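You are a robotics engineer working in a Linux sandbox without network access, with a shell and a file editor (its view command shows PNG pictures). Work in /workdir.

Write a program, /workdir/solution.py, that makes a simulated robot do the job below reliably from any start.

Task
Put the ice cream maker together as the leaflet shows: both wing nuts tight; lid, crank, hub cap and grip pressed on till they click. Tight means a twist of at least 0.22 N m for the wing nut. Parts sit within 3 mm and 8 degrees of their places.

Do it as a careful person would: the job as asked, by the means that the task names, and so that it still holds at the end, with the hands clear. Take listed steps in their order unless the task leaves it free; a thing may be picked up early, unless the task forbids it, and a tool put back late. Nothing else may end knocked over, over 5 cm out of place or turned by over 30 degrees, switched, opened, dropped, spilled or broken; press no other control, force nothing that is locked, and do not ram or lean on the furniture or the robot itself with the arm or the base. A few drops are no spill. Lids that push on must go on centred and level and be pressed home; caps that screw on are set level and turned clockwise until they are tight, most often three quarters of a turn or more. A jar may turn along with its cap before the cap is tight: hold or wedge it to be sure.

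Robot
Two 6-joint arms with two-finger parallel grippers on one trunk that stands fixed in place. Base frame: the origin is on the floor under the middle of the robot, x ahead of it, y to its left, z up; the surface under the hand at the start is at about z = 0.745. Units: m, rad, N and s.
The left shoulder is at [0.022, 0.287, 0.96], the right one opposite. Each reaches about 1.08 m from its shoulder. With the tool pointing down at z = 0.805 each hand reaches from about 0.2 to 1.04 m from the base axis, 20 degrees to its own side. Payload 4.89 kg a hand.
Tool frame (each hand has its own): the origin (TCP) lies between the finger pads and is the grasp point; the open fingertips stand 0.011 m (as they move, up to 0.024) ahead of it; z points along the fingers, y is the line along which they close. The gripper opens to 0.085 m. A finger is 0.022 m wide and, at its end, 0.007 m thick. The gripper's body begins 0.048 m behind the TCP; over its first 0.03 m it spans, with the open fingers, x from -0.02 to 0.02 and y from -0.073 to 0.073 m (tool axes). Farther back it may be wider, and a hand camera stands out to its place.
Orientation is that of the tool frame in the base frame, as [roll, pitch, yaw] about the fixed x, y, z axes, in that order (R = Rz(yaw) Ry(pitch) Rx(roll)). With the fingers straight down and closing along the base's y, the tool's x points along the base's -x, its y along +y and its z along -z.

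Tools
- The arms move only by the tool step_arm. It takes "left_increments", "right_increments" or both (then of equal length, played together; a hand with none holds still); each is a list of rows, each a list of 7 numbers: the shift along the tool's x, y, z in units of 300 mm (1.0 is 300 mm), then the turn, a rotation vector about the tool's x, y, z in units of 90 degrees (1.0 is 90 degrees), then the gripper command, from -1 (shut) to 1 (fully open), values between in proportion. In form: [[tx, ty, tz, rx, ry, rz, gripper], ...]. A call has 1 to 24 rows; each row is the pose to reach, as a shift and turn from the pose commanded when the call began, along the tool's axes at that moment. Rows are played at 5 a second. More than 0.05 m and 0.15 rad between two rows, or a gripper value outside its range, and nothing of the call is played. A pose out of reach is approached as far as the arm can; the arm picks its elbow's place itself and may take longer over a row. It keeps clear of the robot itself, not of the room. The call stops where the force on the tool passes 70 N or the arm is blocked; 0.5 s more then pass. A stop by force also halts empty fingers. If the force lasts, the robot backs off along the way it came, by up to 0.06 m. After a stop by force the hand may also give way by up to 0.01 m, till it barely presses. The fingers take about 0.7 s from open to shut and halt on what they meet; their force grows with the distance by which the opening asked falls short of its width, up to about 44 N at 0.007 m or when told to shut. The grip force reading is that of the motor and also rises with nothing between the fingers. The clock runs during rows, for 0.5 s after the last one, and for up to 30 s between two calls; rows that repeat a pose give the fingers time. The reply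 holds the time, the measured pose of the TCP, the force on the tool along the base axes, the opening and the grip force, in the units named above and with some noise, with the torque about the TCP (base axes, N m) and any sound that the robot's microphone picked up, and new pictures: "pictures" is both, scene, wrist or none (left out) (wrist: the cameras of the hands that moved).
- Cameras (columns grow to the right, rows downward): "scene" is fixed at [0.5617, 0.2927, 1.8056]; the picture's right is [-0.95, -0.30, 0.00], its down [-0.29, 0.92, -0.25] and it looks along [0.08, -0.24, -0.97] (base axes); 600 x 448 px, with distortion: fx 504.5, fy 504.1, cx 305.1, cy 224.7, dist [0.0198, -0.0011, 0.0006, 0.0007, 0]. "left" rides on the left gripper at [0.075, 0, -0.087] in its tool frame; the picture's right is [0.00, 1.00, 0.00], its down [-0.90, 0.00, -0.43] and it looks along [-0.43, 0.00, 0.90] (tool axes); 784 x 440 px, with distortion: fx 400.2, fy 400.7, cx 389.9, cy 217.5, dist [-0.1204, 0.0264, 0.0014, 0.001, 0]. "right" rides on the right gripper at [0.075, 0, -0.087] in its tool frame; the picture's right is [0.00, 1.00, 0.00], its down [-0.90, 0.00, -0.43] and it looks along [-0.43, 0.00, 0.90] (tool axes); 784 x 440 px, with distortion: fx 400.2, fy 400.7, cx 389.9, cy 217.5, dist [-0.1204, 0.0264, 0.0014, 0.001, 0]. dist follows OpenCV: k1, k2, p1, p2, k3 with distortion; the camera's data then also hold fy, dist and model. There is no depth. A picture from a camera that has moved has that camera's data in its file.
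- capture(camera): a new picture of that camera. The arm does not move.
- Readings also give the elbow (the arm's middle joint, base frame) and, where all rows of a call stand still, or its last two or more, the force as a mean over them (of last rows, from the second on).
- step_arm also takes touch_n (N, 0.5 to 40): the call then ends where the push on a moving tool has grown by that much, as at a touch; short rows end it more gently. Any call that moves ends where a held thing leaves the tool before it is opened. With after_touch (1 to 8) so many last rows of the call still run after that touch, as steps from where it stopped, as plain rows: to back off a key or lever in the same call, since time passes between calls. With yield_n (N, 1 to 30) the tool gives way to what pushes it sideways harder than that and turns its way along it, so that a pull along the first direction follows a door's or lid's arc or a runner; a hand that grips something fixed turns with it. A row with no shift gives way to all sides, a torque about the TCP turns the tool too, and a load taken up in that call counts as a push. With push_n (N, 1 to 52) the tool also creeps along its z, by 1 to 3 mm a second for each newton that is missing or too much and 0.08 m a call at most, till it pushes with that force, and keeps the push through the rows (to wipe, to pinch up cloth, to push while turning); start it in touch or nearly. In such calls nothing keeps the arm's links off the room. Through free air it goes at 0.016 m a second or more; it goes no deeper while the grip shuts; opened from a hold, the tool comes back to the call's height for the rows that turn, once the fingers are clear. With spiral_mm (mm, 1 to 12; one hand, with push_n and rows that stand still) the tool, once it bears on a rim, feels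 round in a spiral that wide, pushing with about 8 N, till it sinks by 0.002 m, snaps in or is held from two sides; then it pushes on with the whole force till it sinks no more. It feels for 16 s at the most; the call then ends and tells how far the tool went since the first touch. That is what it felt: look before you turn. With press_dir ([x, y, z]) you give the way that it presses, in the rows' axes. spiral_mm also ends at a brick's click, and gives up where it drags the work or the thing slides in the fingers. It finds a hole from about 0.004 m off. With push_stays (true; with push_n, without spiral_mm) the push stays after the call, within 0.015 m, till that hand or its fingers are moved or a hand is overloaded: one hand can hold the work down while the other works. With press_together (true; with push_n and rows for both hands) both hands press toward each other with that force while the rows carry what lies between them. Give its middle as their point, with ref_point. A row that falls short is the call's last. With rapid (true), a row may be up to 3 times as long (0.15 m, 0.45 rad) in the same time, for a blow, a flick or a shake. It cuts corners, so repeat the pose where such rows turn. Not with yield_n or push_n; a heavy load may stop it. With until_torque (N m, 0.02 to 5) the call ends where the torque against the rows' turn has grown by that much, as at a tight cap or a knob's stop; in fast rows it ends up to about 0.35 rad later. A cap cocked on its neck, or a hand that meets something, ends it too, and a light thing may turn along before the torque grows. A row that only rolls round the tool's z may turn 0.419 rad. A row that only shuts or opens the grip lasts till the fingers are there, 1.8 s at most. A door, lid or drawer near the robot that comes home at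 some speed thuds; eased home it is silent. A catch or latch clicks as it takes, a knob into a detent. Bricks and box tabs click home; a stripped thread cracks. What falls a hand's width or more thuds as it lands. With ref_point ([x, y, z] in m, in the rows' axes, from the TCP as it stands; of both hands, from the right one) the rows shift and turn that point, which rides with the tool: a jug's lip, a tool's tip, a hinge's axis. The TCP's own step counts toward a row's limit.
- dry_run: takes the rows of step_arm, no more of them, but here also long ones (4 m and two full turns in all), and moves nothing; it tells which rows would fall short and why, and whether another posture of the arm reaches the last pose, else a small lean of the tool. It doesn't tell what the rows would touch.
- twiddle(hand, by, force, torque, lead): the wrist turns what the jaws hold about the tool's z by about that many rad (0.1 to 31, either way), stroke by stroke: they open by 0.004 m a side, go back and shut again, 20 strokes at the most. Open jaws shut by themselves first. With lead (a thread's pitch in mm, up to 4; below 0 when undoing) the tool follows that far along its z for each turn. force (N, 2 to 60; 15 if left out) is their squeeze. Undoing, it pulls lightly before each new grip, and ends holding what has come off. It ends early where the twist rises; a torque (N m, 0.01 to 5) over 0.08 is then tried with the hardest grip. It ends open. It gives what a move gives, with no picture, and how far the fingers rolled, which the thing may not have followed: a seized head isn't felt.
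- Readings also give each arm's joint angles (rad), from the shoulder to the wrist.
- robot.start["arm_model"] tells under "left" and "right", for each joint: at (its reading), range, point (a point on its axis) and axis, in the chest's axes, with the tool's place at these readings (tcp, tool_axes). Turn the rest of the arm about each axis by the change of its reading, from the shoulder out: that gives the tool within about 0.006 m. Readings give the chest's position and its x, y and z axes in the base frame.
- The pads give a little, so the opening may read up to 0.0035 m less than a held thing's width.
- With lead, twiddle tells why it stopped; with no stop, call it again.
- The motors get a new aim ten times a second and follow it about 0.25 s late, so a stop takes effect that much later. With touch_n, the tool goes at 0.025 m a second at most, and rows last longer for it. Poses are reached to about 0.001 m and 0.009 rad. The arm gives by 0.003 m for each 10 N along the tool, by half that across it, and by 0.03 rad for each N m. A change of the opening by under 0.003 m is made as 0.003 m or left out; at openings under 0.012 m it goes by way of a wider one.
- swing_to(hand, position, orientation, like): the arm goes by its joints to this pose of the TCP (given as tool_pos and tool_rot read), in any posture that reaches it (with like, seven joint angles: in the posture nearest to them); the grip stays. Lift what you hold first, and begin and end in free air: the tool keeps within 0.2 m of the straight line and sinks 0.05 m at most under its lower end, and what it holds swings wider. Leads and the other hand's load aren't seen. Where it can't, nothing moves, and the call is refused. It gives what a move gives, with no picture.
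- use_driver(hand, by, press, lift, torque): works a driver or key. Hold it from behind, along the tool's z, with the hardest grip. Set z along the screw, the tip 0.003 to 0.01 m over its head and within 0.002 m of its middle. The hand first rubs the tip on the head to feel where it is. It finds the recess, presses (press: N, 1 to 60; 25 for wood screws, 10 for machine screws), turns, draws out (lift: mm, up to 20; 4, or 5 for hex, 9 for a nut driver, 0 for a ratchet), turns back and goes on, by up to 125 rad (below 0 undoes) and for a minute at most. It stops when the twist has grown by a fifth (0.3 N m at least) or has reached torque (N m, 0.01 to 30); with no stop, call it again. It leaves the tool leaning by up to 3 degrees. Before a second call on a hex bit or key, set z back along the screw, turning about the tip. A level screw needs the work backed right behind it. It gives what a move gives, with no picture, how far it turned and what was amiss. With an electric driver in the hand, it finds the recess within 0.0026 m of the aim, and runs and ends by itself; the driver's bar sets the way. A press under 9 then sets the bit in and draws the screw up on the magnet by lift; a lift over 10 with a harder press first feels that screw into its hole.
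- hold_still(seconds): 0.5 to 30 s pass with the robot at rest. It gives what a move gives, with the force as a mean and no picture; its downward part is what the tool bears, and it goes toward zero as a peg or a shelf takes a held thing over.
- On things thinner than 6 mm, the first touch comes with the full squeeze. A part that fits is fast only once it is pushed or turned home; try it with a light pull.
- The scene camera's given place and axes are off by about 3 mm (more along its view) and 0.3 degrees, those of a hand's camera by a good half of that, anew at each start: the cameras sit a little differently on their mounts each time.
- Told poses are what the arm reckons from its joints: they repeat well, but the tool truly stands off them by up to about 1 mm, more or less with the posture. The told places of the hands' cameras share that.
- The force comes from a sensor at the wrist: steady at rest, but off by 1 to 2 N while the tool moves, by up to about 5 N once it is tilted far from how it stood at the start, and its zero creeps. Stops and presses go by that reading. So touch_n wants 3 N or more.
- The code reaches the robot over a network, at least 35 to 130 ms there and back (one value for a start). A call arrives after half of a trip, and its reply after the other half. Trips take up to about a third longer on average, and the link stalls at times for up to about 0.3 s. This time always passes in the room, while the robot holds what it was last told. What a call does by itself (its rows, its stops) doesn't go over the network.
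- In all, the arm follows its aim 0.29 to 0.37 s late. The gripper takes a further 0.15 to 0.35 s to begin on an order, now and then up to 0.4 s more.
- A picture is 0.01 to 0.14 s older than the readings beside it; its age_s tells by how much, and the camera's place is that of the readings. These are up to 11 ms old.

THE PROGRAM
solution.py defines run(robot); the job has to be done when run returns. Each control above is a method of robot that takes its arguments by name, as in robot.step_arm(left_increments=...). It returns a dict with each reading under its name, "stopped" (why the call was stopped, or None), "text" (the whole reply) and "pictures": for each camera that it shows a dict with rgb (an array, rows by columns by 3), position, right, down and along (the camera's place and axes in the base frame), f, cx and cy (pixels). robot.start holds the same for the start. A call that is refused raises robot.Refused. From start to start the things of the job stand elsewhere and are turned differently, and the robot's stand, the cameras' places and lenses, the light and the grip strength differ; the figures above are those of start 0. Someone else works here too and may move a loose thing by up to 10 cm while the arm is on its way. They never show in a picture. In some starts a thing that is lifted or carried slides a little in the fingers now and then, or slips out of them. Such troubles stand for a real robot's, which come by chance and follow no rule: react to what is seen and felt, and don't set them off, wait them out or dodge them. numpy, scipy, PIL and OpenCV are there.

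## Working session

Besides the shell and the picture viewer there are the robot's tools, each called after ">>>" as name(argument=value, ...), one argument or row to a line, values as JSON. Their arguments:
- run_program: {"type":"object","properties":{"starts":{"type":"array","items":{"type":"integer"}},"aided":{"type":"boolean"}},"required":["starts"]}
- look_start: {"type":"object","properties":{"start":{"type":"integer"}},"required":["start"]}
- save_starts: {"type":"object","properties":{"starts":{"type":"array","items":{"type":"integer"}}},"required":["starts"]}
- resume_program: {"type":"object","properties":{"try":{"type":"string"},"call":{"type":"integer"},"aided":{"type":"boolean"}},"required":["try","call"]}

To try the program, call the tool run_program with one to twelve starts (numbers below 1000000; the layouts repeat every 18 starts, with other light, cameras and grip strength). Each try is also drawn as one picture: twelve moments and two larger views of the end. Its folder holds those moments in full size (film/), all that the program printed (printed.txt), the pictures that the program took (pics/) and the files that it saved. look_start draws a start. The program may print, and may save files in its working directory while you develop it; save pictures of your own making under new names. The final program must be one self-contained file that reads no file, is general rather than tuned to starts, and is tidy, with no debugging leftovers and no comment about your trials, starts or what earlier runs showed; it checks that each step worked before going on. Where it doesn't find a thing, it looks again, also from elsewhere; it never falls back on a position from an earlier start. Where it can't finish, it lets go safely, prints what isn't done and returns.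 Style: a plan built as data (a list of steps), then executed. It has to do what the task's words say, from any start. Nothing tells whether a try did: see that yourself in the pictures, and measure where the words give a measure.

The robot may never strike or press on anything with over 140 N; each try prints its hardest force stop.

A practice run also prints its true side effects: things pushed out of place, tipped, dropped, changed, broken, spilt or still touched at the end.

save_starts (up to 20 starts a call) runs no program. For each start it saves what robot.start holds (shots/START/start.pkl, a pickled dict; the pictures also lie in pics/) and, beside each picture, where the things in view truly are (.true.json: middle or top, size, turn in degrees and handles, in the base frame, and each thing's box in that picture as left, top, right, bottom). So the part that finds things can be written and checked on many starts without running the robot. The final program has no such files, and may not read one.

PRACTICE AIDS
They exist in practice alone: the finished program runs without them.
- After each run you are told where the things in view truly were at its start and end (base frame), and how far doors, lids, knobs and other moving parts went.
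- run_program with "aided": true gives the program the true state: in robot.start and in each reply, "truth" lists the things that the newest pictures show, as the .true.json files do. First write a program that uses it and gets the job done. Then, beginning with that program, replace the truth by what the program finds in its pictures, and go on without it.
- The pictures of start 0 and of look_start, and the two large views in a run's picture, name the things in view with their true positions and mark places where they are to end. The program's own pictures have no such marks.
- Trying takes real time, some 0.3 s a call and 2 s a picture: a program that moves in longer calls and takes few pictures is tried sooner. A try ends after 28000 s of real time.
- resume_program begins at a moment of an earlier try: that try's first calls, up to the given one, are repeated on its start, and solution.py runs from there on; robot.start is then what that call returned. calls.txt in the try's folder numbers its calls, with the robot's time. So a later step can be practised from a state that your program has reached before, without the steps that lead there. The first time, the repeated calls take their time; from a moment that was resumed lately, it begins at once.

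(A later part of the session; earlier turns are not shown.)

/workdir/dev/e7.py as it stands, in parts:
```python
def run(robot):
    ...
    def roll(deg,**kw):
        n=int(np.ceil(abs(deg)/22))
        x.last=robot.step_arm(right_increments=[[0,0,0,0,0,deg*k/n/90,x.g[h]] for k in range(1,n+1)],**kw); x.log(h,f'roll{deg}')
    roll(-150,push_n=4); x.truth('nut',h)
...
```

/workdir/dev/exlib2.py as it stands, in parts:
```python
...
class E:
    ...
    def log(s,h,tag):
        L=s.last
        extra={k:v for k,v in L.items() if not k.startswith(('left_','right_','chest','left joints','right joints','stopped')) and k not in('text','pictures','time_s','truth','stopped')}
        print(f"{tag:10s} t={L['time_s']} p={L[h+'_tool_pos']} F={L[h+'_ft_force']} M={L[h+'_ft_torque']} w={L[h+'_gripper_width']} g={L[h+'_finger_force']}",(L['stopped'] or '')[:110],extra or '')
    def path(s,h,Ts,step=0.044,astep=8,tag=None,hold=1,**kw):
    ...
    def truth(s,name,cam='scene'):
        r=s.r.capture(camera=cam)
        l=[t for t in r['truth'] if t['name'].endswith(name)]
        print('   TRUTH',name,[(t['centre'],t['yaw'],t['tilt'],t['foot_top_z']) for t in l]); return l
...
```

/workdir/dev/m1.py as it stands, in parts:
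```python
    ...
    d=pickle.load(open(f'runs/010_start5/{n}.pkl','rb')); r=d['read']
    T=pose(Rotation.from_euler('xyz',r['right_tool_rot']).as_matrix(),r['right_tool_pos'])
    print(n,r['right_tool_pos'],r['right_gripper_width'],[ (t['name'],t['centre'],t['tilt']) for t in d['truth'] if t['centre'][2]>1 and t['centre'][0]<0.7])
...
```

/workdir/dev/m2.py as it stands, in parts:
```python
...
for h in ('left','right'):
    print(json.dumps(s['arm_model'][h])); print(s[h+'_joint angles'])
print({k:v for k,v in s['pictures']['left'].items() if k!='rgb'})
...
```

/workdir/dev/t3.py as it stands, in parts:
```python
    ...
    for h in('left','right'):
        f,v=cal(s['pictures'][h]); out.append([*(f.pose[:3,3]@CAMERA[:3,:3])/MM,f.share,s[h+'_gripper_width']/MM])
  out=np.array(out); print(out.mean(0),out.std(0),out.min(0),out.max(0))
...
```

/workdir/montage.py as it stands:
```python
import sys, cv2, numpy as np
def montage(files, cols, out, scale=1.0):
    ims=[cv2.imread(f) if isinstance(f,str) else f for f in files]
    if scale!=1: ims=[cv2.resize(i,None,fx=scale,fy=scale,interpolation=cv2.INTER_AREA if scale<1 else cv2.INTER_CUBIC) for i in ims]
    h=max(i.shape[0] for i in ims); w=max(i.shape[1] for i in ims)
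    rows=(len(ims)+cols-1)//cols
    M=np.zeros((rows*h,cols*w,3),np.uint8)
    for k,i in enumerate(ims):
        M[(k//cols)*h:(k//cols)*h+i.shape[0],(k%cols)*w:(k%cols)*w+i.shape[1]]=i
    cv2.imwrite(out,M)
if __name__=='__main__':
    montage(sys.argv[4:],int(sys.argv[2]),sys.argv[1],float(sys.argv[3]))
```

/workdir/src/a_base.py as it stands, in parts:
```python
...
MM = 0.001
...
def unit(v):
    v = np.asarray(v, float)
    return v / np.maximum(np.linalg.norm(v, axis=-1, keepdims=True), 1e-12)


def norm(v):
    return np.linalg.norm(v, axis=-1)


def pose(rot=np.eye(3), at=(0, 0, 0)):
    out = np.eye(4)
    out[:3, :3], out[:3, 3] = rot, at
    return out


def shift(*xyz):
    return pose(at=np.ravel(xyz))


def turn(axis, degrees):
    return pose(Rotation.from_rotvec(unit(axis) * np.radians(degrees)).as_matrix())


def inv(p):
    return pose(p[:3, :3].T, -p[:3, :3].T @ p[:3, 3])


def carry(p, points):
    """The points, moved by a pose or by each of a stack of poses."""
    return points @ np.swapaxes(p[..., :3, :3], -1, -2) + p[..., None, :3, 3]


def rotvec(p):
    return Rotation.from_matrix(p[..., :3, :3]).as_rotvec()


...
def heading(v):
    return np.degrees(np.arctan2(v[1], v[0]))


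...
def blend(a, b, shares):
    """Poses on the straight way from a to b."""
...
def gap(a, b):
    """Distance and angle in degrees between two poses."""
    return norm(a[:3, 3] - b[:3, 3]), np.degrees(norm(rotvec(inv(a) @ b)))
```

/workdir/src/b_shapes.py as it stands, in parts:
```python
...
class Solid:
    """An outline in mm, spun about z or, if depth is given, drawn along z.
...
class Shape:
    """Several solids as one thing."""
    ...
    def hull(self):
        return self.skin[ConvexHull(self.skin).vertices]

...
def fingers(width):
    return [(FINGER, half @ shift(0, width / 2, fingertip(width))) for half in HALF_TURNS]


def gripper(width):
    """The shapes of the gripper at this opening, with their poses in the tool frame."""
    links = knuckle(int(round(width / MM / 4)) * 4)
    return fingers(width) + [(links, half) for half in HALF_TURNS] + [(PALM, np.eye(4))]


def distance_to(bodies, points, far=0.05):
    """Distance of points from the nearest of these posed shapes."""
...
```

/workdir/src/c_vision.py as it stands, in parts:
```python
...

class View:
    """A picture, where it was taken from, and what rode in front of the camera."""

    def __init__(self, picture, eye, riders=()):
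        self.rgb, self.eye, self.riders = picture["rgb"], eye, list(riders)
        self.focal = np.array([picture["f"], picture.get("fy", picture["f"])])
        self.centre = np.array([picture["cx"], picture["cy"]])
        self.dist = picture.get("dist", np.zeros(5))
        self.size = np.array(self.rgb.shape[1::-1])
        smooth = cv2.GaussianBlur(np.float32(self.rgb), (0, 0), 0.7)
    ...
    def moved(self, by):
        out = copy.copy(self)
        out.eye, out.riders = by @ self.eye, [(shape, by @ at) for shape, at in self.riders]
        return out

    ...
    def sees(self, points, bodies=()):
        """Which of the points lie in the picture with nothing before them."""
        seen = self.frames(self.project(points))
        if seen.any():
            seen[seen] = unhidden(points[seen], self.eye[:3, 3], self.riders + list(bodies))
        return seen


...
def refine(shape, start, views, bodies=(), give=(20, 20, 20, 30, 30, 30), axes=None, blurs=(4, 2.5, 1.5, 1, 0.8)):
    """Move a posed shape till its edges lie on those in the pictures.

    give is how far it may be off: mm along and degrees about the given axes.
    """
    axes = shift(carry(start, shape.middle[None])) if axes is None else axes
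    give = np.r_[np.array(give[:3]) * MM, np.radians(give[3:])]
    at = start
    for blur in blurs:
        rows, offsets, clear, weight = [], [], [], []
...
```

```bash
cd /workdir; cat > src/e_arm.py <<'E'


# ---------------------------------------------------------------- arms

DOWN = pose(np.diag([-1.0, 1, -1]))
UPPER_ARM, FOREARM, WRIST, WRIST_ASIDE, TOOL_LENGTH = 0.425, 0.392, 0.1, 0.134, 0.242
WIDE_OPEN = 0.085
MOST_ROLL = 2.97


class Trouble(Exception):
    """A step didn't go as it should."""


@functools.lru_cache(maxsize=None)
def gripper_skin(width_mm):
    """Points on the gripper in the tool frame, and the extra room that each needs."""
    pieces = [carry(at, shape.skin) for shape, at in gripper(width_mm * MM)] + [HOUSING.skin]
    room = [np.full(len(points), extra * MM) for points, extra in zip(pieces, (0, 0, 1.5, 1.5, 4, 4))]
    return np.vstack(pieces), np.concatenate(room)


class Hand:
    """One arm with its gripper and camera."""

    def __init__(self, robot, side, room, latest):
        self.robot, self.side, self.room, self.latest = robot, side, room, latest
        self.sign = 1 if side == "left" else -1
        self.base = np.add(latest["chest position"], robot.start["arm_model"][side]["point"][0])
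        self.jaw = 1.0
        self.load = None  # the thing that it holds
        self.held_at = np.eye(4)  # the pose of that thing in the tool frame
        picture = robot.start["pictures"][side]
        self.told_mount = inv(self.tool) @ camera_pose(picture)
        self.lens = View(picture, self.told_mount)

    # ---- readings

    @property
    def tool(self):
        turned = Rotation.from_euler("xyz", self.latest[self.side + "_tool_rot"])
        return pose(turned.as_matrix(), self.latest[self.side + "_tool_pos"])

    @property
    def width(self):
        return float(np.clip(self.latest[self.side + "_gripper_width"], 0, WIDE_OPEN))

    @property
    def force(self):
        return np.array(self.latest[self.side + "_ft_force"])

    @property
    def torque(self):
        return np.array(self.latest[self.side + "_ft_torque"])

    # ---- where the arm can go

    def posture(self, tools):
        """For a stack of tool poses: in reach or not, the wrist's roll, its zero, points along the links."""
        x, z = tools[:, :3, 0], tools[:, :3, 2]
        wrist = tools[:, :3, 3] - TOOL_LENGTH * z - self.base
        aside = np.minimum(WRIST_ASIDE / np.maximum(norm(wrist[:, :2]), 1e-6), 1)
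        waist = np.arctan2(wrist[:, 1], wrist[:, 0]) + self.sign * np.arcsin(aside)
        out = np.c_[np.cos(waist), np.sin(waist), 0 * waist]
        left = np.cross(Z, out)
        zero = unit(np.cross(left, z))
        knee = wrist + WRIST * zero
        ahead, up = np.sum(knee * out, 1), knee[:, 2]
        cosine = (ahead ** 2 + up ** 2 - UPPER_ARM ** 2 - FOREARM ** 2) / (2 * UPPER_ARM * FOREARM)
        bend = np.arccos(np.clip(cosine, -1, 1))
        lean = np.arctan2(ahead, up) - np.arctan2(FOREARM * np.sin(bend), UPPER_ARM + FOREARM * np.cos(bend))
        roll = np.arctan2(np.sum(np.cross(zero, x) * z, 1), np.sum(zero * x, 1))
        good = ((bend > 0.3) & (bend < 2.6) & (ahead > 0.15) & (np.abs(roll) < MOST_ROLL)
                & (np.abs(np.sum(z * left, 1)) < 0.9))
        elbow = UPPER_ARM * (np.sin(lean)[:, None] * out + np.cos(lean)[:, None] * Z)
        across = self.sign * WRIST_ASIDE * left
        links = [wrist + k * z for k in (0.04, 0, -0.03)] + [knee + k * across for k in (-0.2, 0.2, 0.6)]
        links += [knee + across + k * (elbow - knee - across) for k in np.linspace(0, 1, 8)]
        return good, roll, zero, np.stack(links, 1) + self.base

    def reaches(self, *tools):
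        return bool(self.posture(np.array(tools))[0].all())

    def clearance(self, tools, width=None, skip=(), load=None):
        """For each tool pose, how far arm, gripper and load keep from the table and the things on it."""
        tools = np.array(tools)
        points, extra = gripper_skin(round(self.width / MM if width is None else width / MM))
        if load is None and self.load:
            load = self.load.shape, self.held_at
        if load:
            skin = carry(load[1], load[0].skin[::len(load[0].skin) // 500 + 1])
            points, extra = np.vstack([points, skin]), np.r_[extra, np.zeros(len(skin))]
        near = (self.room.distance(carry(tools, points), skip) - extra).min(1)
        return np.minimum(near, self.room.distance(self.posture(tools)[3], skip, far=0.1).min(1) - 0.06)

    def way(self, start, goal, spacing=0.046, turning=0.135):
        """Poses from start to goal: a straight line, with the wrist's roll kept inside its range."""
        shares = np.linspace(0, 1, 41)[:, None]
        out = np.tile(np.eye(4), (len(shares), 1, 1))
        out[:, :3, 3] = start[:3, 3] + shares * (goal[:3, 3] - start[:3, 3])
        out[:, :3, 2] = z = unit(start[:3, 2] + shares * (goal[:3, 2] - start[:3, 2]))
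        first, last = self.posture(np.array([start, goal]))[1]
        roll, zero = first + shares * (last - first), self.posture(out)[2]
        out[:, :3, 0] = np.cos(roll) * zero + np.sin(roll) * np.cross(z, zero)
        out[:, :3, 1] = np.cross(z, out[:, :3, 0])
        turns = norm(rotvec(np.swapaxes(out[:-1, :3, :3], 1, 2) @ out[1:, :3, :3]))
        effort = np.r_[0, np.cumsum(np.maximum(gap(start, goal)[0] / 40 / spacing, turns / turning) + 1e-9)]
        marks = np.interp(np.linspace(0, effort[-1], int(np.ceil(effort[-1])) + 1)[1:], effort, np.arange(41))
        return np.array([blend(out[min(int(m), 39)], out[min(int(m), 39) + 1], m - min(int(m), 39))[0] for m in marks])

    def raised(self, tool, height):
        """The pose lifted to a height, and drawn in as far as the arm needs for that."""
        tool = shift(0, 0, max(0, height - tool[2, 3])) @ tool
        inward = unit((self.base - tool[:3, 3]) * (1, 1, 0))
        for back in np.arange(0, 0.2, 0.02):
            if self.reaches(shift(back * inward) @ tool):
                return shift(back * inward) @ tool
        return tool

    def route(self, goal, margin=0.025):
        """The lowest way up, over and down to a pose that keeps clear of things."""
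        start, best, most = self.tool, None, 1.5 * MM
        for height in [0, *np.arange(min(start[2, 3], goal[2, 3]) + 0.03, 1.22, 0.03)]:
            stops = [start, self.raised(start, height), self.raised(goal, height), goal]
            legs = [self.way(a, b, 0.02, 0.12) for a, b in zip(stops, stops[1:])]
            if not self.posture(np.concatenate(legs[1:])[1:])[0].all():
                continue
            over = self.clearance(legs[1]).min()
            if over > most and min(self.clearance(leg).min() for leg in legs[::2]) > MM:
                best, most = stops, over
                if over > margin:
                    break
        if best is None:
            raise Trouble(f"the {self.side} arm finds no clear way")
        return np.concatenate([self.way(a, b) for a, b in zip(best, best[1:]) if a is best[0] or max(gap(a, b)) > 1e-6])

    # ---- moving

    def send(self, steps, **options):
        """Play steps (shift in m, turn in rad, in the tool's axes); tells why it stopped, if it did."""
        rows = [[*np.divide(step[:3], 0.3), *np.divide(step[3:], np.pi / 2), self.jaw] for step in steps]
        reply = self.robot.step_arm(**{self.side + "_increments": np.array(rows).tolist()}, **options)
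        self.latest.clear()
        self.latest.update(reply)
        return reply["stopped"]

    def play(self, tools, **options):
        tools = np.concatenate([tools, tools[-1:]])
        for part in np.array_split(tools, -(-len(tools) // 22)):
            steps = inv(self.tool) @ part
            stopped = self.send(np.c_[steps[:, :3, 3], rotvec(steps)], **options)
            if stopped:
                return stopped
        return None

    def slide(self, goal, speed=0.15, **options):
        """Go straight to a pose close by."""
        length, degrees = gap(self.tool, goal)
        count = int(np.ceil(max(length / speed * 5, degrees / 7, 1)))
        return self.play(blend(self.tool, goal, np.arange(1, count + 1) / count), **options)

    def travel(self, goal, exact=False):
        stopped = self.play(self.route(goal))
        if stopped or gap(self.tool, goal)[0] > 0.01:
            raise Trouble(f"the {self.side} hand didn't get there: {stopped}")
        if exact:
            self.settle(goal)

    def settle(self, goal):
        for _ in range(2):
            length, degrees = gap(self.tool, goal)
            if length > 0.6 * MM or degrees > 0.6:
                self.slide(goal)

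    def grip(self, width):
        self.jaw = float(np.clip(2 * width / WIDE_OPEN - 1, -1, 1))
        self.send(np.zeros((1, 6)))

    def park(self):
        self.travel(shift(0.5, 0.52 * self.sign, 1.08) @ DOWN)

    # ---- looking

    def lens_at(self, tool, picture=None):
        """The camera's view with the tool at this pose: of a picture, or just to see what would be in sight."""
        view = View(picture, self.lens.eye) if picture else copy.copy(self.lens)
        view.riders = gripper(self.width) + ([(self.load.shape, self.held_at)] if self.load else [])
        return view.moved(tool)

    def look(self):
        picture = self.robot.capture(camera=self.side)["pictures"][self.side]
        return self.lens_at(camera_pose(picture) @ inv(self.told_mount), picture)

    def calibrate(self, views):
        """Find the camera's true place from where its pictures show the open fingers."""
        pads = Shape(*[Solid(PAD, depth=(-7.3, 0), at=at @ UPRIGHT, step=1) for _, at in fingers(WIDE_OPEN)])
        own = [view.moved(self.lens.eye @ inv(view.eye)) for view in views]
        for view in own:
            view.riders = []
        seen = refine(pads, np.eye(4), own, give=(2, 2, 2, 0.01, 0.01, 0.01), blurs=(6, 4, 2.5, 1.5, 1, 0.8))
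        change = inv(self.lens.eye) @ inv(seen.pose) @ self.lens.eye
        for view in [*views, self.lens]:
            view.eye = view.eye @ change

    def viewpoints(self, marks, distance, count, skip=(), facing=None, avoid=()):
        """Tool poses that show the marked points from several sides."""
        middle = marks.mean(0)
        facing = heading(-self.tool[:3, 0]) if facing is None else facing
        outward = heading(middle - self.base)
        tools, costs = [], []
        for yaw, lean, (right, down, worse), far in itertools.product(
                (0, 30, -30, 60, -60, 90, -90, 135, -135, 180), (0, 20, 40),
                ((0.6, -0.05, 0), (-0.6, -0.05, 0), (0, -0.3, 0.3), (0, 0, 0.4), (0.6, -0.3, 0.3), (-0.6, -0.3, 0.3)),
                (1, 1.3, 1.7, 2.2)):
            turned = turn(Z, outward) @ turn(Y, -lean) @ turn(Z, facing + yaw - outward) @ DOWN
            target = carry(turned @ self.lens.eye, far * distance * unit([[right, down, 1]]))[0]
            tools.append(shift(middle - target) @ turned)
            costs.append(abs(yaw) / 90 + lean / 40 + worse + 3 * np.log(far))
        tools = np.array(tools)
        costs = np.where(self.posture(tools)[0], costs, np.inf)
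        sides = unit((tools @ self.lens.eye)[:, :3, 3] - middle)
        costs += 8 * np.maximum(0, 0.65 - sides[:, 2])
        bodies, chosen = self.room.bodies(skip), []
        taken = [unit(view.eye[:3, 3] - middle) for view in avoid]
        while len(chosen) < count:
            alike = sum(np.maximum(0, 35 - np.degrees(np.arccos(np.clip(sides @ side, -1, 1)))) / 8 for side in taken)
            k = np.argmin(costs + alike)
            if np.isinf(costs[k]):
                break
            costs[k] = np.inf
            if self.lens_at(tools[k]).sees(marks, bodies).mean() > 0.85 and self.clearance([tools[k]])[0] > 0.02:
                chosen.append(tools[k])
                taken.append(sides[k])
        if not chosen:
            raise Trouble(f"the {self.side} camera can't get a view of it")
        return min(itertools.permutations(chosen), key=lambda order: sum(
            gap(a, b)[0] + gap(a, b)[1] / 200 for a, b in zip((self.tool, *order), order)))

    def look_round(self, marks, distance, count, **more):
        views = []
        for tool in self.viewpoints(marks, distance, count, **more):
            self.travel(tool)
            views.append(self.look())
        return views
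E
python - <<'E'
s=open('/workdir/src/c_vision.py').read()
s=s.replace('''class View:
''','''def camera_pose(picture):
    left, _, right = np.linalg.svd(np.array([picture["right"], picture["down"], picture["along"]]).T)
    return pose(left @ right, picture["position"])


class View:
''',1)
open('/workdir/src/c_vision.py','w').write(s)
E
cat > dev/collect.py <<'E'
import pickle
TABLE=0.745
SH={'ice cream maker tub':TUB,'cream can':CAN,'dasher':DASHER,'freezer bridge':BRIDGE,'shaft bushing':BUSHING,'cream can lid':LID,'wing nut':NUT,'freezer crank':CRANK,'hub cap':CAP,'crank grip':GRIP,'second ice cream maker parts board':RAIL_BOARD,'first ice cream maker parts board':PEG_BOARD}
def true_pose(t):
    s=SH[t['name']]; R=turn(Z,t['yaw'])
    if t['tilt']>60: R=R@turn(X,t['tilt'])
    return shift(t['centre'])@R@shift(-s.middle)
class Room:
    def __init__(s): s.things={}
    def bodies(s,skip=()): return [v for k,v in s.things.items() if k not in skip]
    def distance(s,points,skip=(),far=0.05): return np.minimum(points[...,2]-TABLE,distance_to(s.bodies(skip),points,far))
class Spy:
    def __init__(s,r): s.r=r; s.truth={}; s.start=r.start; s.note(r.start); s.pics=[]
    def note(s,rep):
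        for t in rep.get('truth') or []:
            key=t['name']
            if key=='wing nut':
                for k in('wing nut','wing nut 2'):
                    key=k
                    if k not in s.truth or norm(np.subtract(s.truth[k]['centre'],t['centre']))<0.005: break
            s.truth[key]=t
    def step_arm(s,**k): return s.r.step_arm(**k)
    def capture(s,**k):
        r=s.r.capture(**k); s.note(r); s.pics.append(r['pictures'][k['camera']]); return r
def run(robot):
    robot=Spy(robot); room=Room(); latest=dict(robot.start)
    hands={h:Hand(robot,h,room,latest) for h in('left','right')}
    data={'survey':{},'close':{}}
    for h,hand in hands.items():
        views=[]
        for x in (0.46,0.64,0.82):
            hand.travel(shift(x,0.02+0.27*hand.sign,1.08)@DOWN); views.append(hand.look())
        hand.calibrate(views); hand.park()
        data['survey'][h]=[(p,v.eye) for p,v in zip(robot.pics[-3:],views)]
        print(h,'mount',(hand.lens.eye[:3,3]-CAMERA[:3,3])/MM,(hand.told_mount[:3,3]-CAMERA[:3,3])/MM,gap(hand.told_mount,CAMERA),latest['time_s'])
    robot.capture(camera='scene'); data['scene']=robot.pics[-1]
    room.things={k:(SH[t['name']],true_pose(t)) for k,t in robot.truth.items()}
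    ty=robot.truth['ice cream maker tub']['centre'][1]
    for h,hand in hands.items():
        for k,t in list(robot.truth.items()):
            if 'board' in k or (t['centre'][1]>=ty)!=(h=='left'): continue
            s,a=room.things[k]; c=np.array(t['centre'])
            marks=carry(a,s.hull[::len(s.hull)//24+1]); marks=marks-marks.mean(0)+c; marks[:,2]=np.maximum(marks[:,2],0.76)
            try:
                views=hand.look_round(marks,0.16+s.radius,3,skip=[k],facing=heading(c-hand.base))
                data['close'][k]=(h,[(p,v.eye) for p,v in zip(robot.pics[-len(views):],views)])
                print(k,latest['time_s'],[np.round(v.eye[:3,3]-c,2).tolist() for v in views])
            except Trouble as e: print(k,'TROUBLE',e)
        hand.park()
    data['truth']=robot.truth
    pickle.dump(data,open('data.pkl','wb'))
E
cat > dev/fake.py <<'E'
"""a stand-in robot that only follows the rows, to try the planning offline"""
from lib import *
class Fake:
    class Refused(Exception): pass
    def __init__(s,st):
        s.start=pickle.load(open(f'/workdir/shots/{st}/start.pkl','rb'))
        s.start['truth']=[t for f in glob.glob(f'/workdir/shots/{st}/pics/*.true.json') for t in json.load(open(f))['things']]
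        s.r={k:v for k,v in s.start.items() if k not in('pictures','truth')}; s.calls=0
    def T(s,h): return pose(Rotation.from_euler('xyz',s.r[h+'_tool_rot']).as_matrix(),s.r[h+'_tool_pos'])
    def step_arm(s,**k):
        for h in('left','right'):
            rows=k.get(h+'_increments')
            if rows:
                assert len(rows)<=24; T=s.T(h); prev=np.eye(4)
                for r in rows:
                    D=pose(Rotation.from_rotvec(np.array(r[3:6])*np.pi/2).as_matrix(),np.array(r[:3])*0.3)
                    d,a=gap(prev,D); assert d<0.05 and a<8.59,(d,a); prev=D
                T=T@D; s.r[h+'_tool_pos']=T[:3,3]; s.r[h+'_tool_rot']=Rotation.from_matrix(T[:3,:3]).as_euler('xyz')
                s.r[h+'_gripper_width']=(rows[-1][6]+1)*0.0425
                s.r['time_s']=round(s.r['time_s']+0.2*len(rows)+0.6,1); s.calls+=1
        return dict(s.r)
    def capture(s,camera):
        p=dict(s.start['pictures'][camera])
        if camera!='scene':
            e=s.T(camera)@CAMERA; p.update(position=e[:3,3],right=e[:3,0],down=e[:3,1],along=e[:3,2])
        return {'pictures':{camera:p}}
E
cat > dev/t4.py <<'E'
from fake import *
exec(open('/workdir/dev/collect.py').read())
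os.chdir('/tmp')
for st in (9,16):
    t0=time.time(); r=Fake(st); run(r); print(st,time.time()-t0,r.calls)
E
python dev/t4.py
```

```text
left mount [0.981  0.8488 1.5606] [ 0.2253  0.1337 -0.4507] (np.float64(0.0005213021632712535), np.float64(0.0592945814646201)) 7.8
right mount [-0.45    0.349  -1.4958] [-0.0321  0.8431 -0.2577] (np.float64(0.0008821638666544396), np.float64(0.07453346469486913)) 16.2
ice cream maker tub 22.6 [[-0.03, 0.17, 0.23], [-0.04, 0.02, 0.28], [-0.14, -0.1, 0.23]]
cream can 28.6 [[-0.07, -0.12, 0.18], [-0.03, -0.0, 0.22], [-0.08, 0.11, 0.18]]
dasher 35.8 [[-0.14, 0.14, 0.17], [-0.16, -0.12, 0.17], [-0.15, 0.0, 0.21]]
shaft bushing 42.8 [[0.04, -0.1, 0.14], [-0.03, 0.0, 0.18], [0.06, 0.09, 0.14]]
cream can lid 49.6 [[-0.05, -0.11, 0.16], [-0.03, -0.0, 0.2], [-0.08, 0.1, 0.16]]
freezer bridge 59.4 [[-0.08, -0.19, 0.17], [-0.12, -0.05, 0.24], [-0.26, 0.08, 0.23]]
wing nut 68.0 [[0.1, -0.06, 0.14], [-0.0, -0.11, 0.14], [-0.1, -0.05, 0.14]]
wing nut 2 74.0 [[-0.05, 0.1, 0.14], [-0.02, -0.11, 0.14], [-0.11, 0.01, 0.14]]
freezer crank 78.8 [[-0.0, -0.13, 0.17], [-0.03, -0.02, 0.21], [-0.12, 0.05, 0.17]]
hub cap 84.0 [[-0.08, 0.07, 0.14], [-0.03, -0.01, 0.17], [-0.03, -0.1, 0.14]]
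crank grip 88.8 [[-0.07, 0.09, 0.15], [-0.03, -0.01, 0.19], [-0.05, -0.1, 0.15]]
9 1.9594552516937256 43
left mount [-1.0141 -1.6957  0.0292] [-0.5    -0.0958 -0.1   ] (np.float64(0.000518822920940937), np.float64(0.10430259117946795)) 8.0
right mount [ 1.9595 -0.2573 -2.778 ] [-0.4004 -0.1801 -0.1004] (np.float64(0.000450381099471775), np.float64(0.15366495172429478)) 16.0
ice cream maker tub 24.0 [[-0.16, -0.07, 0.23], [-0.06, 0.11, 0.26], [-0.2, 0.09, 0.18]]
cream can 30.6 [[-0.09, -0.11, 0.18], [-0.03, 0.0, 0.22], [-0.06, 0.12, 0.18]]
dasher 36.2 [[-0.03, 0.15, 0.2], [-0.04, 0.01, 0.25], [-0.13, -0.09, 0.2]]
shaft bushing 44.0 [[-0.06, -0.09, 0.15], [-0.05, 0.1, 0.15], [-0.11, 0.0, 0.15]]
cream can lid 50.6 [[-0.05, 0.11, 0.16], [-0.03, 0.0, 0.2], [-0.08, -0.09, 0.16]]
freezer bridge 60.0 [[-0.07, -0.15, 0.21], [-0.04, -0.01, 0.27], [-0.03, 0.16, 0.21]]
wing nut 66.6 [[-0.03, 0.01, 0.18], [-0.03, -0.11, 0.14], [0.08, -0.08, 0.14]]
wing nut 2 73.2 [[-0.08, 0.08, 0.15], [-0.03, -0.0, 0.18], [-0.04, -0.1, 0.15]]
freezer crank 78.0 [[-0.03, -0.13, 0.17], [-0.03, -0.01, 0.21], [-0.1, 0.08, 0.17]]
hub cap 84.2 [[-0.05, 0.1, 0.14], [-0.03, 0.0, 0.18], [-0.07, -0.08, 0.14]]
crank grip 89.2 [[-0.05, -0.1, 0.15], [-0.03, -0.0, 0.19], [-0.07, 0.09, 0.15]]
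16 1.9750823974609375 43
```

```bash
cd /workdir; cat > dev/t5.py <<'E'
from lib import *
def T(r,h): return pose(Rotation.from_euler('xyz',r[h+'_tool_rot']).as_matrix(),r[h+'_tool_pos'])
for run in('005_start2','008_start5','009_start5','010_start5'):
    out={'left':[],'right':[]}
    for f in sorted(glob.glob(f'/workdir/runs/{run}/*.pkl')):
        d=pickle.load(open(f,'rb')); e=camera_pose(d['pic'])
        for h in out:
            if h+'_tool_pos' in d.get('read',{}):
                D=inv(CAMERA)@inv(T(d['read'],h))@e
                if norm(D[:3,3])<0.01: out[h].append([*(CAMERA[:3,:3]@D[:3,3])/MM,*rotvec(D)*1000])
    for h in out:
        if out[h]: print(run,h,len(out[h]),np.mean(out[h],0).round(2),np.std(out[h],0).round(2))
out=[]
for st in range(36):
    s=pickle.load(open(f'/workdir/shots/{st}/start.pkl','rb'))
    for h in('left','right'):
        D=inv(CAMERA)@inv(T(s,h))@camera_pose(s['pictures'][h]); out.append([*(CAMERA[:3,:3]@D[:3,3])/MM,*rotvec(D)*1000])
print(np.mean(out,0).round(2),np.std(out,0).round(2))
E
python dev/t5.py; cat start0/pics/000_left.json
```

```text
008_start5 left 9 [-0.12 -0.23 -0.31  0.98  1.32 -0.47] [0.27 0.15 0.15 0.47 1.14 0.51]
008_start5 right 9 [ 0.27 -0.4  -0.63 -0.16  1.01 -0.21] [0.15 0.11 0.16 0.56 0.84 0.18]
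009_start5 left 8 [-0.01  0.11 -0.21  1.19  1.3  -0.13] [0.19 0.29 0.16 0.91 0.83 0.65]
009_start5 right 9 [-0.16 -0.26 -0.36  0.87  1.07 -0.3 ] [0.32 0.33 0.22 1.01 0.84 0.8 ]
010_start5 left 9 [ 0.07  0.27 -0.06  1.97  0.98  0.29] [0.1  0.16 0.15 0.57 0.75 0.15]
010_start5 right 17 [-0.11 -0.04 -0.27  1.44  0.5  -1.13] [0.45 0.46 0.21 0.72 0.71 0.55]
[-0.03 -0.08 -0.25  1.48 -0.04  0.14] [0.45 0.45 0.15 0.99 1.01 1.07]
{"position": [0.4675, 0.141, 1.1865], "right": [0.0019, 1.0, -0.0007], "down": [0.9022, -0.0015, 0.4315], "along": [0.4315, -0.0015, -0.9022], "f": 400.2, "cx": 389.9, "cy": 217.5, "fy": 400.7, "dist": [-0.1204, 0.0264, 0.0014, 0.001, 0], "model": "radial", "age_s": 0.033}
```

```bash
cd /workdir; python - <<'E'
s=open('dev/collect.py').read()
s=s.replace("def step_arm(s,**k): return s.r.step_arm(**k)","def step_arm(s,**k):\n        s.last=s.r.step_arm(**k); return s.last")
s=s.replace("s.pics.append(r['pictures'][k['camera']]); return r","s.pics.append(dict(r['pictures'][k['camera']],read={a:b for a,b in s.last.items() if '_tool_' in a or 'joint angles' in a})); return r")
open('dev/collect.py','w').write(s)
s=open('src/e_arm.py').read()
s=s.replace('''        picture = robot.start["pictures"][side]
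        self.told_mount = inv(self.tool) @ camera_pose(picture)
        self.lens = View(picture, self.told_mount)
''','''        self.lens = View(robot.start["pictures"][side], CAMERA)
''').replace("inv(self.told_mount)","inv(CAMERA)")
open('src/e_arm.py','w').write(s)
s=open('dev/collect.py').read()
s=s.replace("(hand.told_mount[:3,3]-CAMERA[:3,3])/MM,gap(hand.told_mount,CAMERA),","")
open('dev/collect.py','w').write(s)
E
python dev/t4.py | tail -1; cat src/[a-e]_*.py dev/collect.py > solution.py
```

```text
16 1.7853333950042725 43
```

>>> run_program(
  starts=[24,25,26,27],
  aided=true,
)

```text
start 24: the program crashed; ended at 20 s after 15 calls; force stops 0; side effects: none; picture: runs/011_start24/film.png
truly, at the start (base frame, m): ice cream maker tub middle [0.654, -0.021, 0.826], turned -82.0 degrees; cream can middle [0.794, 0.407, 0.807], turned -18.0 degrees; dasher middle [0.604, 0.155, 0.841], turned 20.0 degrees; freezer bridge middle [0.854, -0.286, 0.765], turned 122.0 degrees; shaft bushing middle [0.658, 0.231, 0.765], turned -85.0 degrees; cream can lid middle [0.656, 0.325, 0.767], turned 75.0 degrees; wing nut middle [0.792, -0.124, 0.753], turned -169.0 degrees; wing nut middle [0.689, -0.247, 0.765], turned 65.0 degrees; freezer crank middle [0.64, -0.238, 0.777], turned -90.0 degrees; hub cap middle [0.748, -0.345, 0.764], turned -24.0 degrees; crank grip middle [0.775, -0.433, 0.763], turned -134.0 degrees; second ice cream maker parts board middle [0.72, -0.29, 0.759], turned -90.0 degrees; first ice cream maker parts board middle [0.713, 0.295, 0.756], turned -85.0 degrees
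truly, at the end (base frame, m): ice cream maker tub middle [0.654, -0.021, 0.826], turned -82.0 degrees; cream can middle [0.794, 0.407, 0.807], turned -18.0 degrees; dasher middle [0.604, 0.155, 0.841], turned 20.0 degrees; freezer bridge middle [0.854, -0.286, 0.765], turned 122.0 degrees; shaft bushing middle [0.658, 0.231, 0.765], turned -85.0 degrees; cream can lid middle [0.656, 0.325, 0.767], turned 75.0 degrees; wing nut middle [0.792, -0.124, 0.753], turned -169.0 degrees; wing nut middle [0.689, -0.247, 0.765], turned 65.0 degrees; freezer crank middle [0.64, -0.238, 0.777], turned -90.0 degrees; hub cap middle [0.748, -0.345, 0.764], turned -24.0 degrees; crank grip middle [0.775, -0.433, 0.763], turned -134.0 degrees
left mount [-2.06626503 -1.15790158  1.72396215] 9.8
right mount [ 0.34601528 -1.43782394  0.53776709] 19.5
Traceback (most recent call last):
  File "solution.py", line 799, in run
    room.things={k:(SH[t['name']],true_pose(t)) for k,t in robot.truth.items()}
                    ~~^^^^^^^^^^^
KeyError: 'ice cream maker leaflet'

start 25: the program crashed; ended at 18 s after 15 calls; force stops 0; side effects: none; picture: runs/011_start25/film.png
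truly, at the start (base frame, m): ice cream maker tub middle [0.72, -0.004, 0.826], turned 6.0 degrees; cream can middle [0.821, 0.309, 0.807], turned 70.0 degrees; dasher middle [0.735, 0.208, 0.841], turned -6.0 degrees; freezer bridge middle [0.837, -0.278, 0.769], turned -85.0 degrees; shaft bushing middle [0.622, 0.102, 0.755], turned 100.0 degrees; cream can lid middle [0.629, 0.294, 0.767], turned 45.0 degrees; wing nut middle [0.664, -0.185, 0.765], turned -24.0 degrees; wing nut middle [0.584, -0.272, 0.759], turned 24.0 degrees; freezer crank middle [0.574, -0.162, 0.757], turned -94.0 degrees; hub cap middle [0.778, -0.399, 0.764], turned -142.0 degrees; crank grip middle [0.724, -0.448, 0.758], turned 24.0 degrees; second ice cream maker parts board middle [0.738, -0.287, 0.759], turned -85.0 degrees; first ice cream maker parts board middle [0.704, 0.276, 0.756], turned -96.0 degrees
truly, at the end (base frame, m): ice cream maker tub middle [0.72, -0.004, 0.826], turned 6.0 degrees; cream can middle [0.821, 0.309, 0.807], turned 70.0 degrees; dasher middle [0.735, 0.208, 0.841], turned -6.0 degrees; freezer bridge middle [0.837, -0.278, 0.769], turned -85.0 degrees; shaft bushing middle [0.622, 0.102, 0.755], turned 100.0 degrees; cream can lid middle [0.629, 0.294, 0.767], turned 45.0 degrees; wing nut middle [0.664, -0.185, 0.765], turned -24.0 degrees; wing nut middle [0.584, -0.272, 0.759], turned 24.0 degrees; freezer crank middle [0.574, -0.162, 0.757], turned -94.0 degrees; hub cap middle [0.778, -0.399, 0.764], turned -142.0 degrees; crank grip middle [0.724, -0.448, 0.758], turned 24.0 degrees
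left mount [-0.29349968  0.38158412  1.61783857] 9.2
right mount [ 0.75084749 -0.02423556 -2.56891656] 18.3
Traceback (most recent call last):
  File "solution.py", line 799, in run
    room.things={k:(SH[t['name']],true_pose(t)) for k,t in robot.truth.items()}
                    ~~^^^^^^^^^^^
KeyError: 'ice cream maker leaflet'

start 26: the program crashed; ended at 18 s after 15 calls; force stops 0; side effects: none; picture: runs/011_start26/film.png
truly, at the start (base frame, m): ice cream maker tub middle [0.733, 0.045, 0.826], turned -88.0 degrees; cream can middle [0.75, 0.45, 0.807], turned -81.0 degrees; dasher middle [0.838, 0.276, 0.841], turned 90.0 degrees; freezer bridge middle [0.86, -0.18, 0.764], turned -53.0 degrees; shaft bushing middle [0.63, 0.279, 0.765], turned 3.0 degrees; cream can lid middle [0.594, 0.399, 0.767], turned -22.0 degrees; wing nut middle [0.636, -0.256, 0.765], turned 123.0 degrees; wing nut middle [0.699, -0.239, 0.765], turned 154.0 degrees; freezer crank middle [0.58, -0.156, 0.763], turned -25.0 degrees; hub cap middle [0.548, -0.326, 0.754], turned -93.0 degrees; crank grip middle [0.718, -0.425, 0.758], turned 53.0 degrees; second ice cream maker parts board middle [0.72, -0.24, 0.759], turned -90.0 degrees; first ice cream maker parts board middle [0.731, 0.374, 0.756], turned -77.0 degrees
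truly, at the end (base frame, m): ice cream maker tub middle [0.733, 0.045, 0.826], turned -88.0 degrees; cream can middle [0.75, 0.45, 0.807], turned -81.0 degrees; dasher middle [0.838, 0.276, 0.841], turned 90.0 degrees; freezer bridge middle [0.86, -0.18, 0.764], turned -53.0 degrees; wing nut middle [0.636, -0.256, 0.765], turned 123.0 degrees; wing nut middle [0.699, -0.239, 0.765], turned 154.0 degrees; freezer crank middle [0.58, -0.156, 0.763], turned -25.0 degrees; hub cap middle [0.548, -0.326, 0.754], turned -93.0 degrees; crank grip middle [0.718, -0.425, 0.758], turned 53.0 degrees; first ice cream maker parts board middle [0.731, 0.374, 0.756], turned -77.0 degrees
left mount [ 0.13122436  1.73919984 -0.95260092] 9.2
right mount [ 0.53894094 -2.33641905  0.86088581] 18.4
Traceback (most recent call last):
  File "solution.py", line 799, in run
    room.things={k:(SH[t['name']],true_pose(t)) for k,t in robot.truth.items()}
                    ~~^^^^^^^^^^^
KeyError: 'ice cream maker leaflet'

start 27: the program crashed; ended at 18 s after 15 calls; force stops 0; side effects: none; picture: runs/011_start27/film.png
truly, at the start (base frame, m): ice cream maker tub middle [0.74, 0.133, 0.826], turned 169.0 degrees; cream can middle [0.794, 0.467, 0.807], turned 33.0 degrees; dasher middle [1.042, 0.349, 0.764], turned -91.0 degrees; freezer bridge middle [0.926, -0.024, 0.756], turned 91.0 degrees; shaft bushing middle [0.753, 0.343, 0.765], turned 1.0 degrees; cream can lid middle [0.651, 0.496, 0.767], turned -166.0 degrees; wing nut middle [0.722, -0.009, 0.765], turned 3.0 degrees; wing nut middle [0.753, -0.129, 0.765], turned -93.0 degrees; freezer crank middle [0.632, -0.067, 0.763], turned -31.0 degrees; hub cap middle [0.745, -0.22, 0.764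], turned 44.0 degrees; crank grip middle [0.854, -0.301, 0.758], turned -83.0 degrees; first ice cream maker parts board middle [0.769, 0.409, 0.756], turned -87.0 degrees; second ice cream maker parts board middle [0.77, -0.14, 0.759], turned -90.0 degrees
truly, at the end (base frame, m): ice cream maker tub middle [0.74, 0.133, 0.826], turned 169.0 degrees; cream can middle [0.794, 0.467, 0.807], turned 33.0 degrees; dasher middle [1.042, 0.349, 0.764], turned -91.0 degrees; freezer bridge middle [0.926, -0.024, 0.756], turned 91.0 degrees; shaft bushing middle [0.753, 0.343, 0.765], turned 1.0 degrees; cream can lid middle [0.651, 0.496, 0.767], turned -166.0 degrees; wing nut middle [0.722, -0.009, 0.765], turned 3.0 degrees; wing nut middle [0.753, -0.129, 0.765], turned -93.0 degrees; freezer crank middle [0.632, -0.067, 0.763], turned -31.0 degrees; hub cap middle [0.745, -0.22, 0.764], turned 44.0 degrees; crank grip middle [0.854, -0.301, 0.758], turned -83.0 degrees; first ice cream maker parts board middle [0.769, 0.409, 0.756], turned -87.0 degrees
left mount [-0.54847695  0.57514823 -3.10374654] 9.3
right mount [0.09914807 1.21621873 4.43451737] 18.1
Traceback (most recent call last):
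  File "solution.py", line 799, in run
    room.things={k:(SH[t['name']],true_pose(t)) for k,t in robot.truth.items()}
                    ~~^^^^^^^^^^^
KeyError: 'ice cream maker leaflet'
```

```bash
ls /workdir/runs
```

```text
002_start16
004_start15
005_start2
006_start10
007_start10
008_start5
009_start5
010_start5
011_start24
011_start25
011_start26
011_start27
```

```bash
cd /workdir; sed -i "s/'first ice cream maker parts board':PEG_BOARD}/'first ice cream maker parts board':PEG_BOARD,'ice cream maker leaflet':LEAFLET}/" dev/collect.py dev/lib.py
sed -i "s/for k,t in robot.truth.items()}/for k,t in robot.truth.items() if t['name'] in SH and 'leaflet' not in k}/; s/if 'board' in k or (t/if 'board' in k or k not in room.things or (t/" dev/collect.py
python dev/t4.py | tail -1; cat src/[a-e]_*.py dev/collect.py > solution.py
```

```text
16 1.956284761428833 43
```

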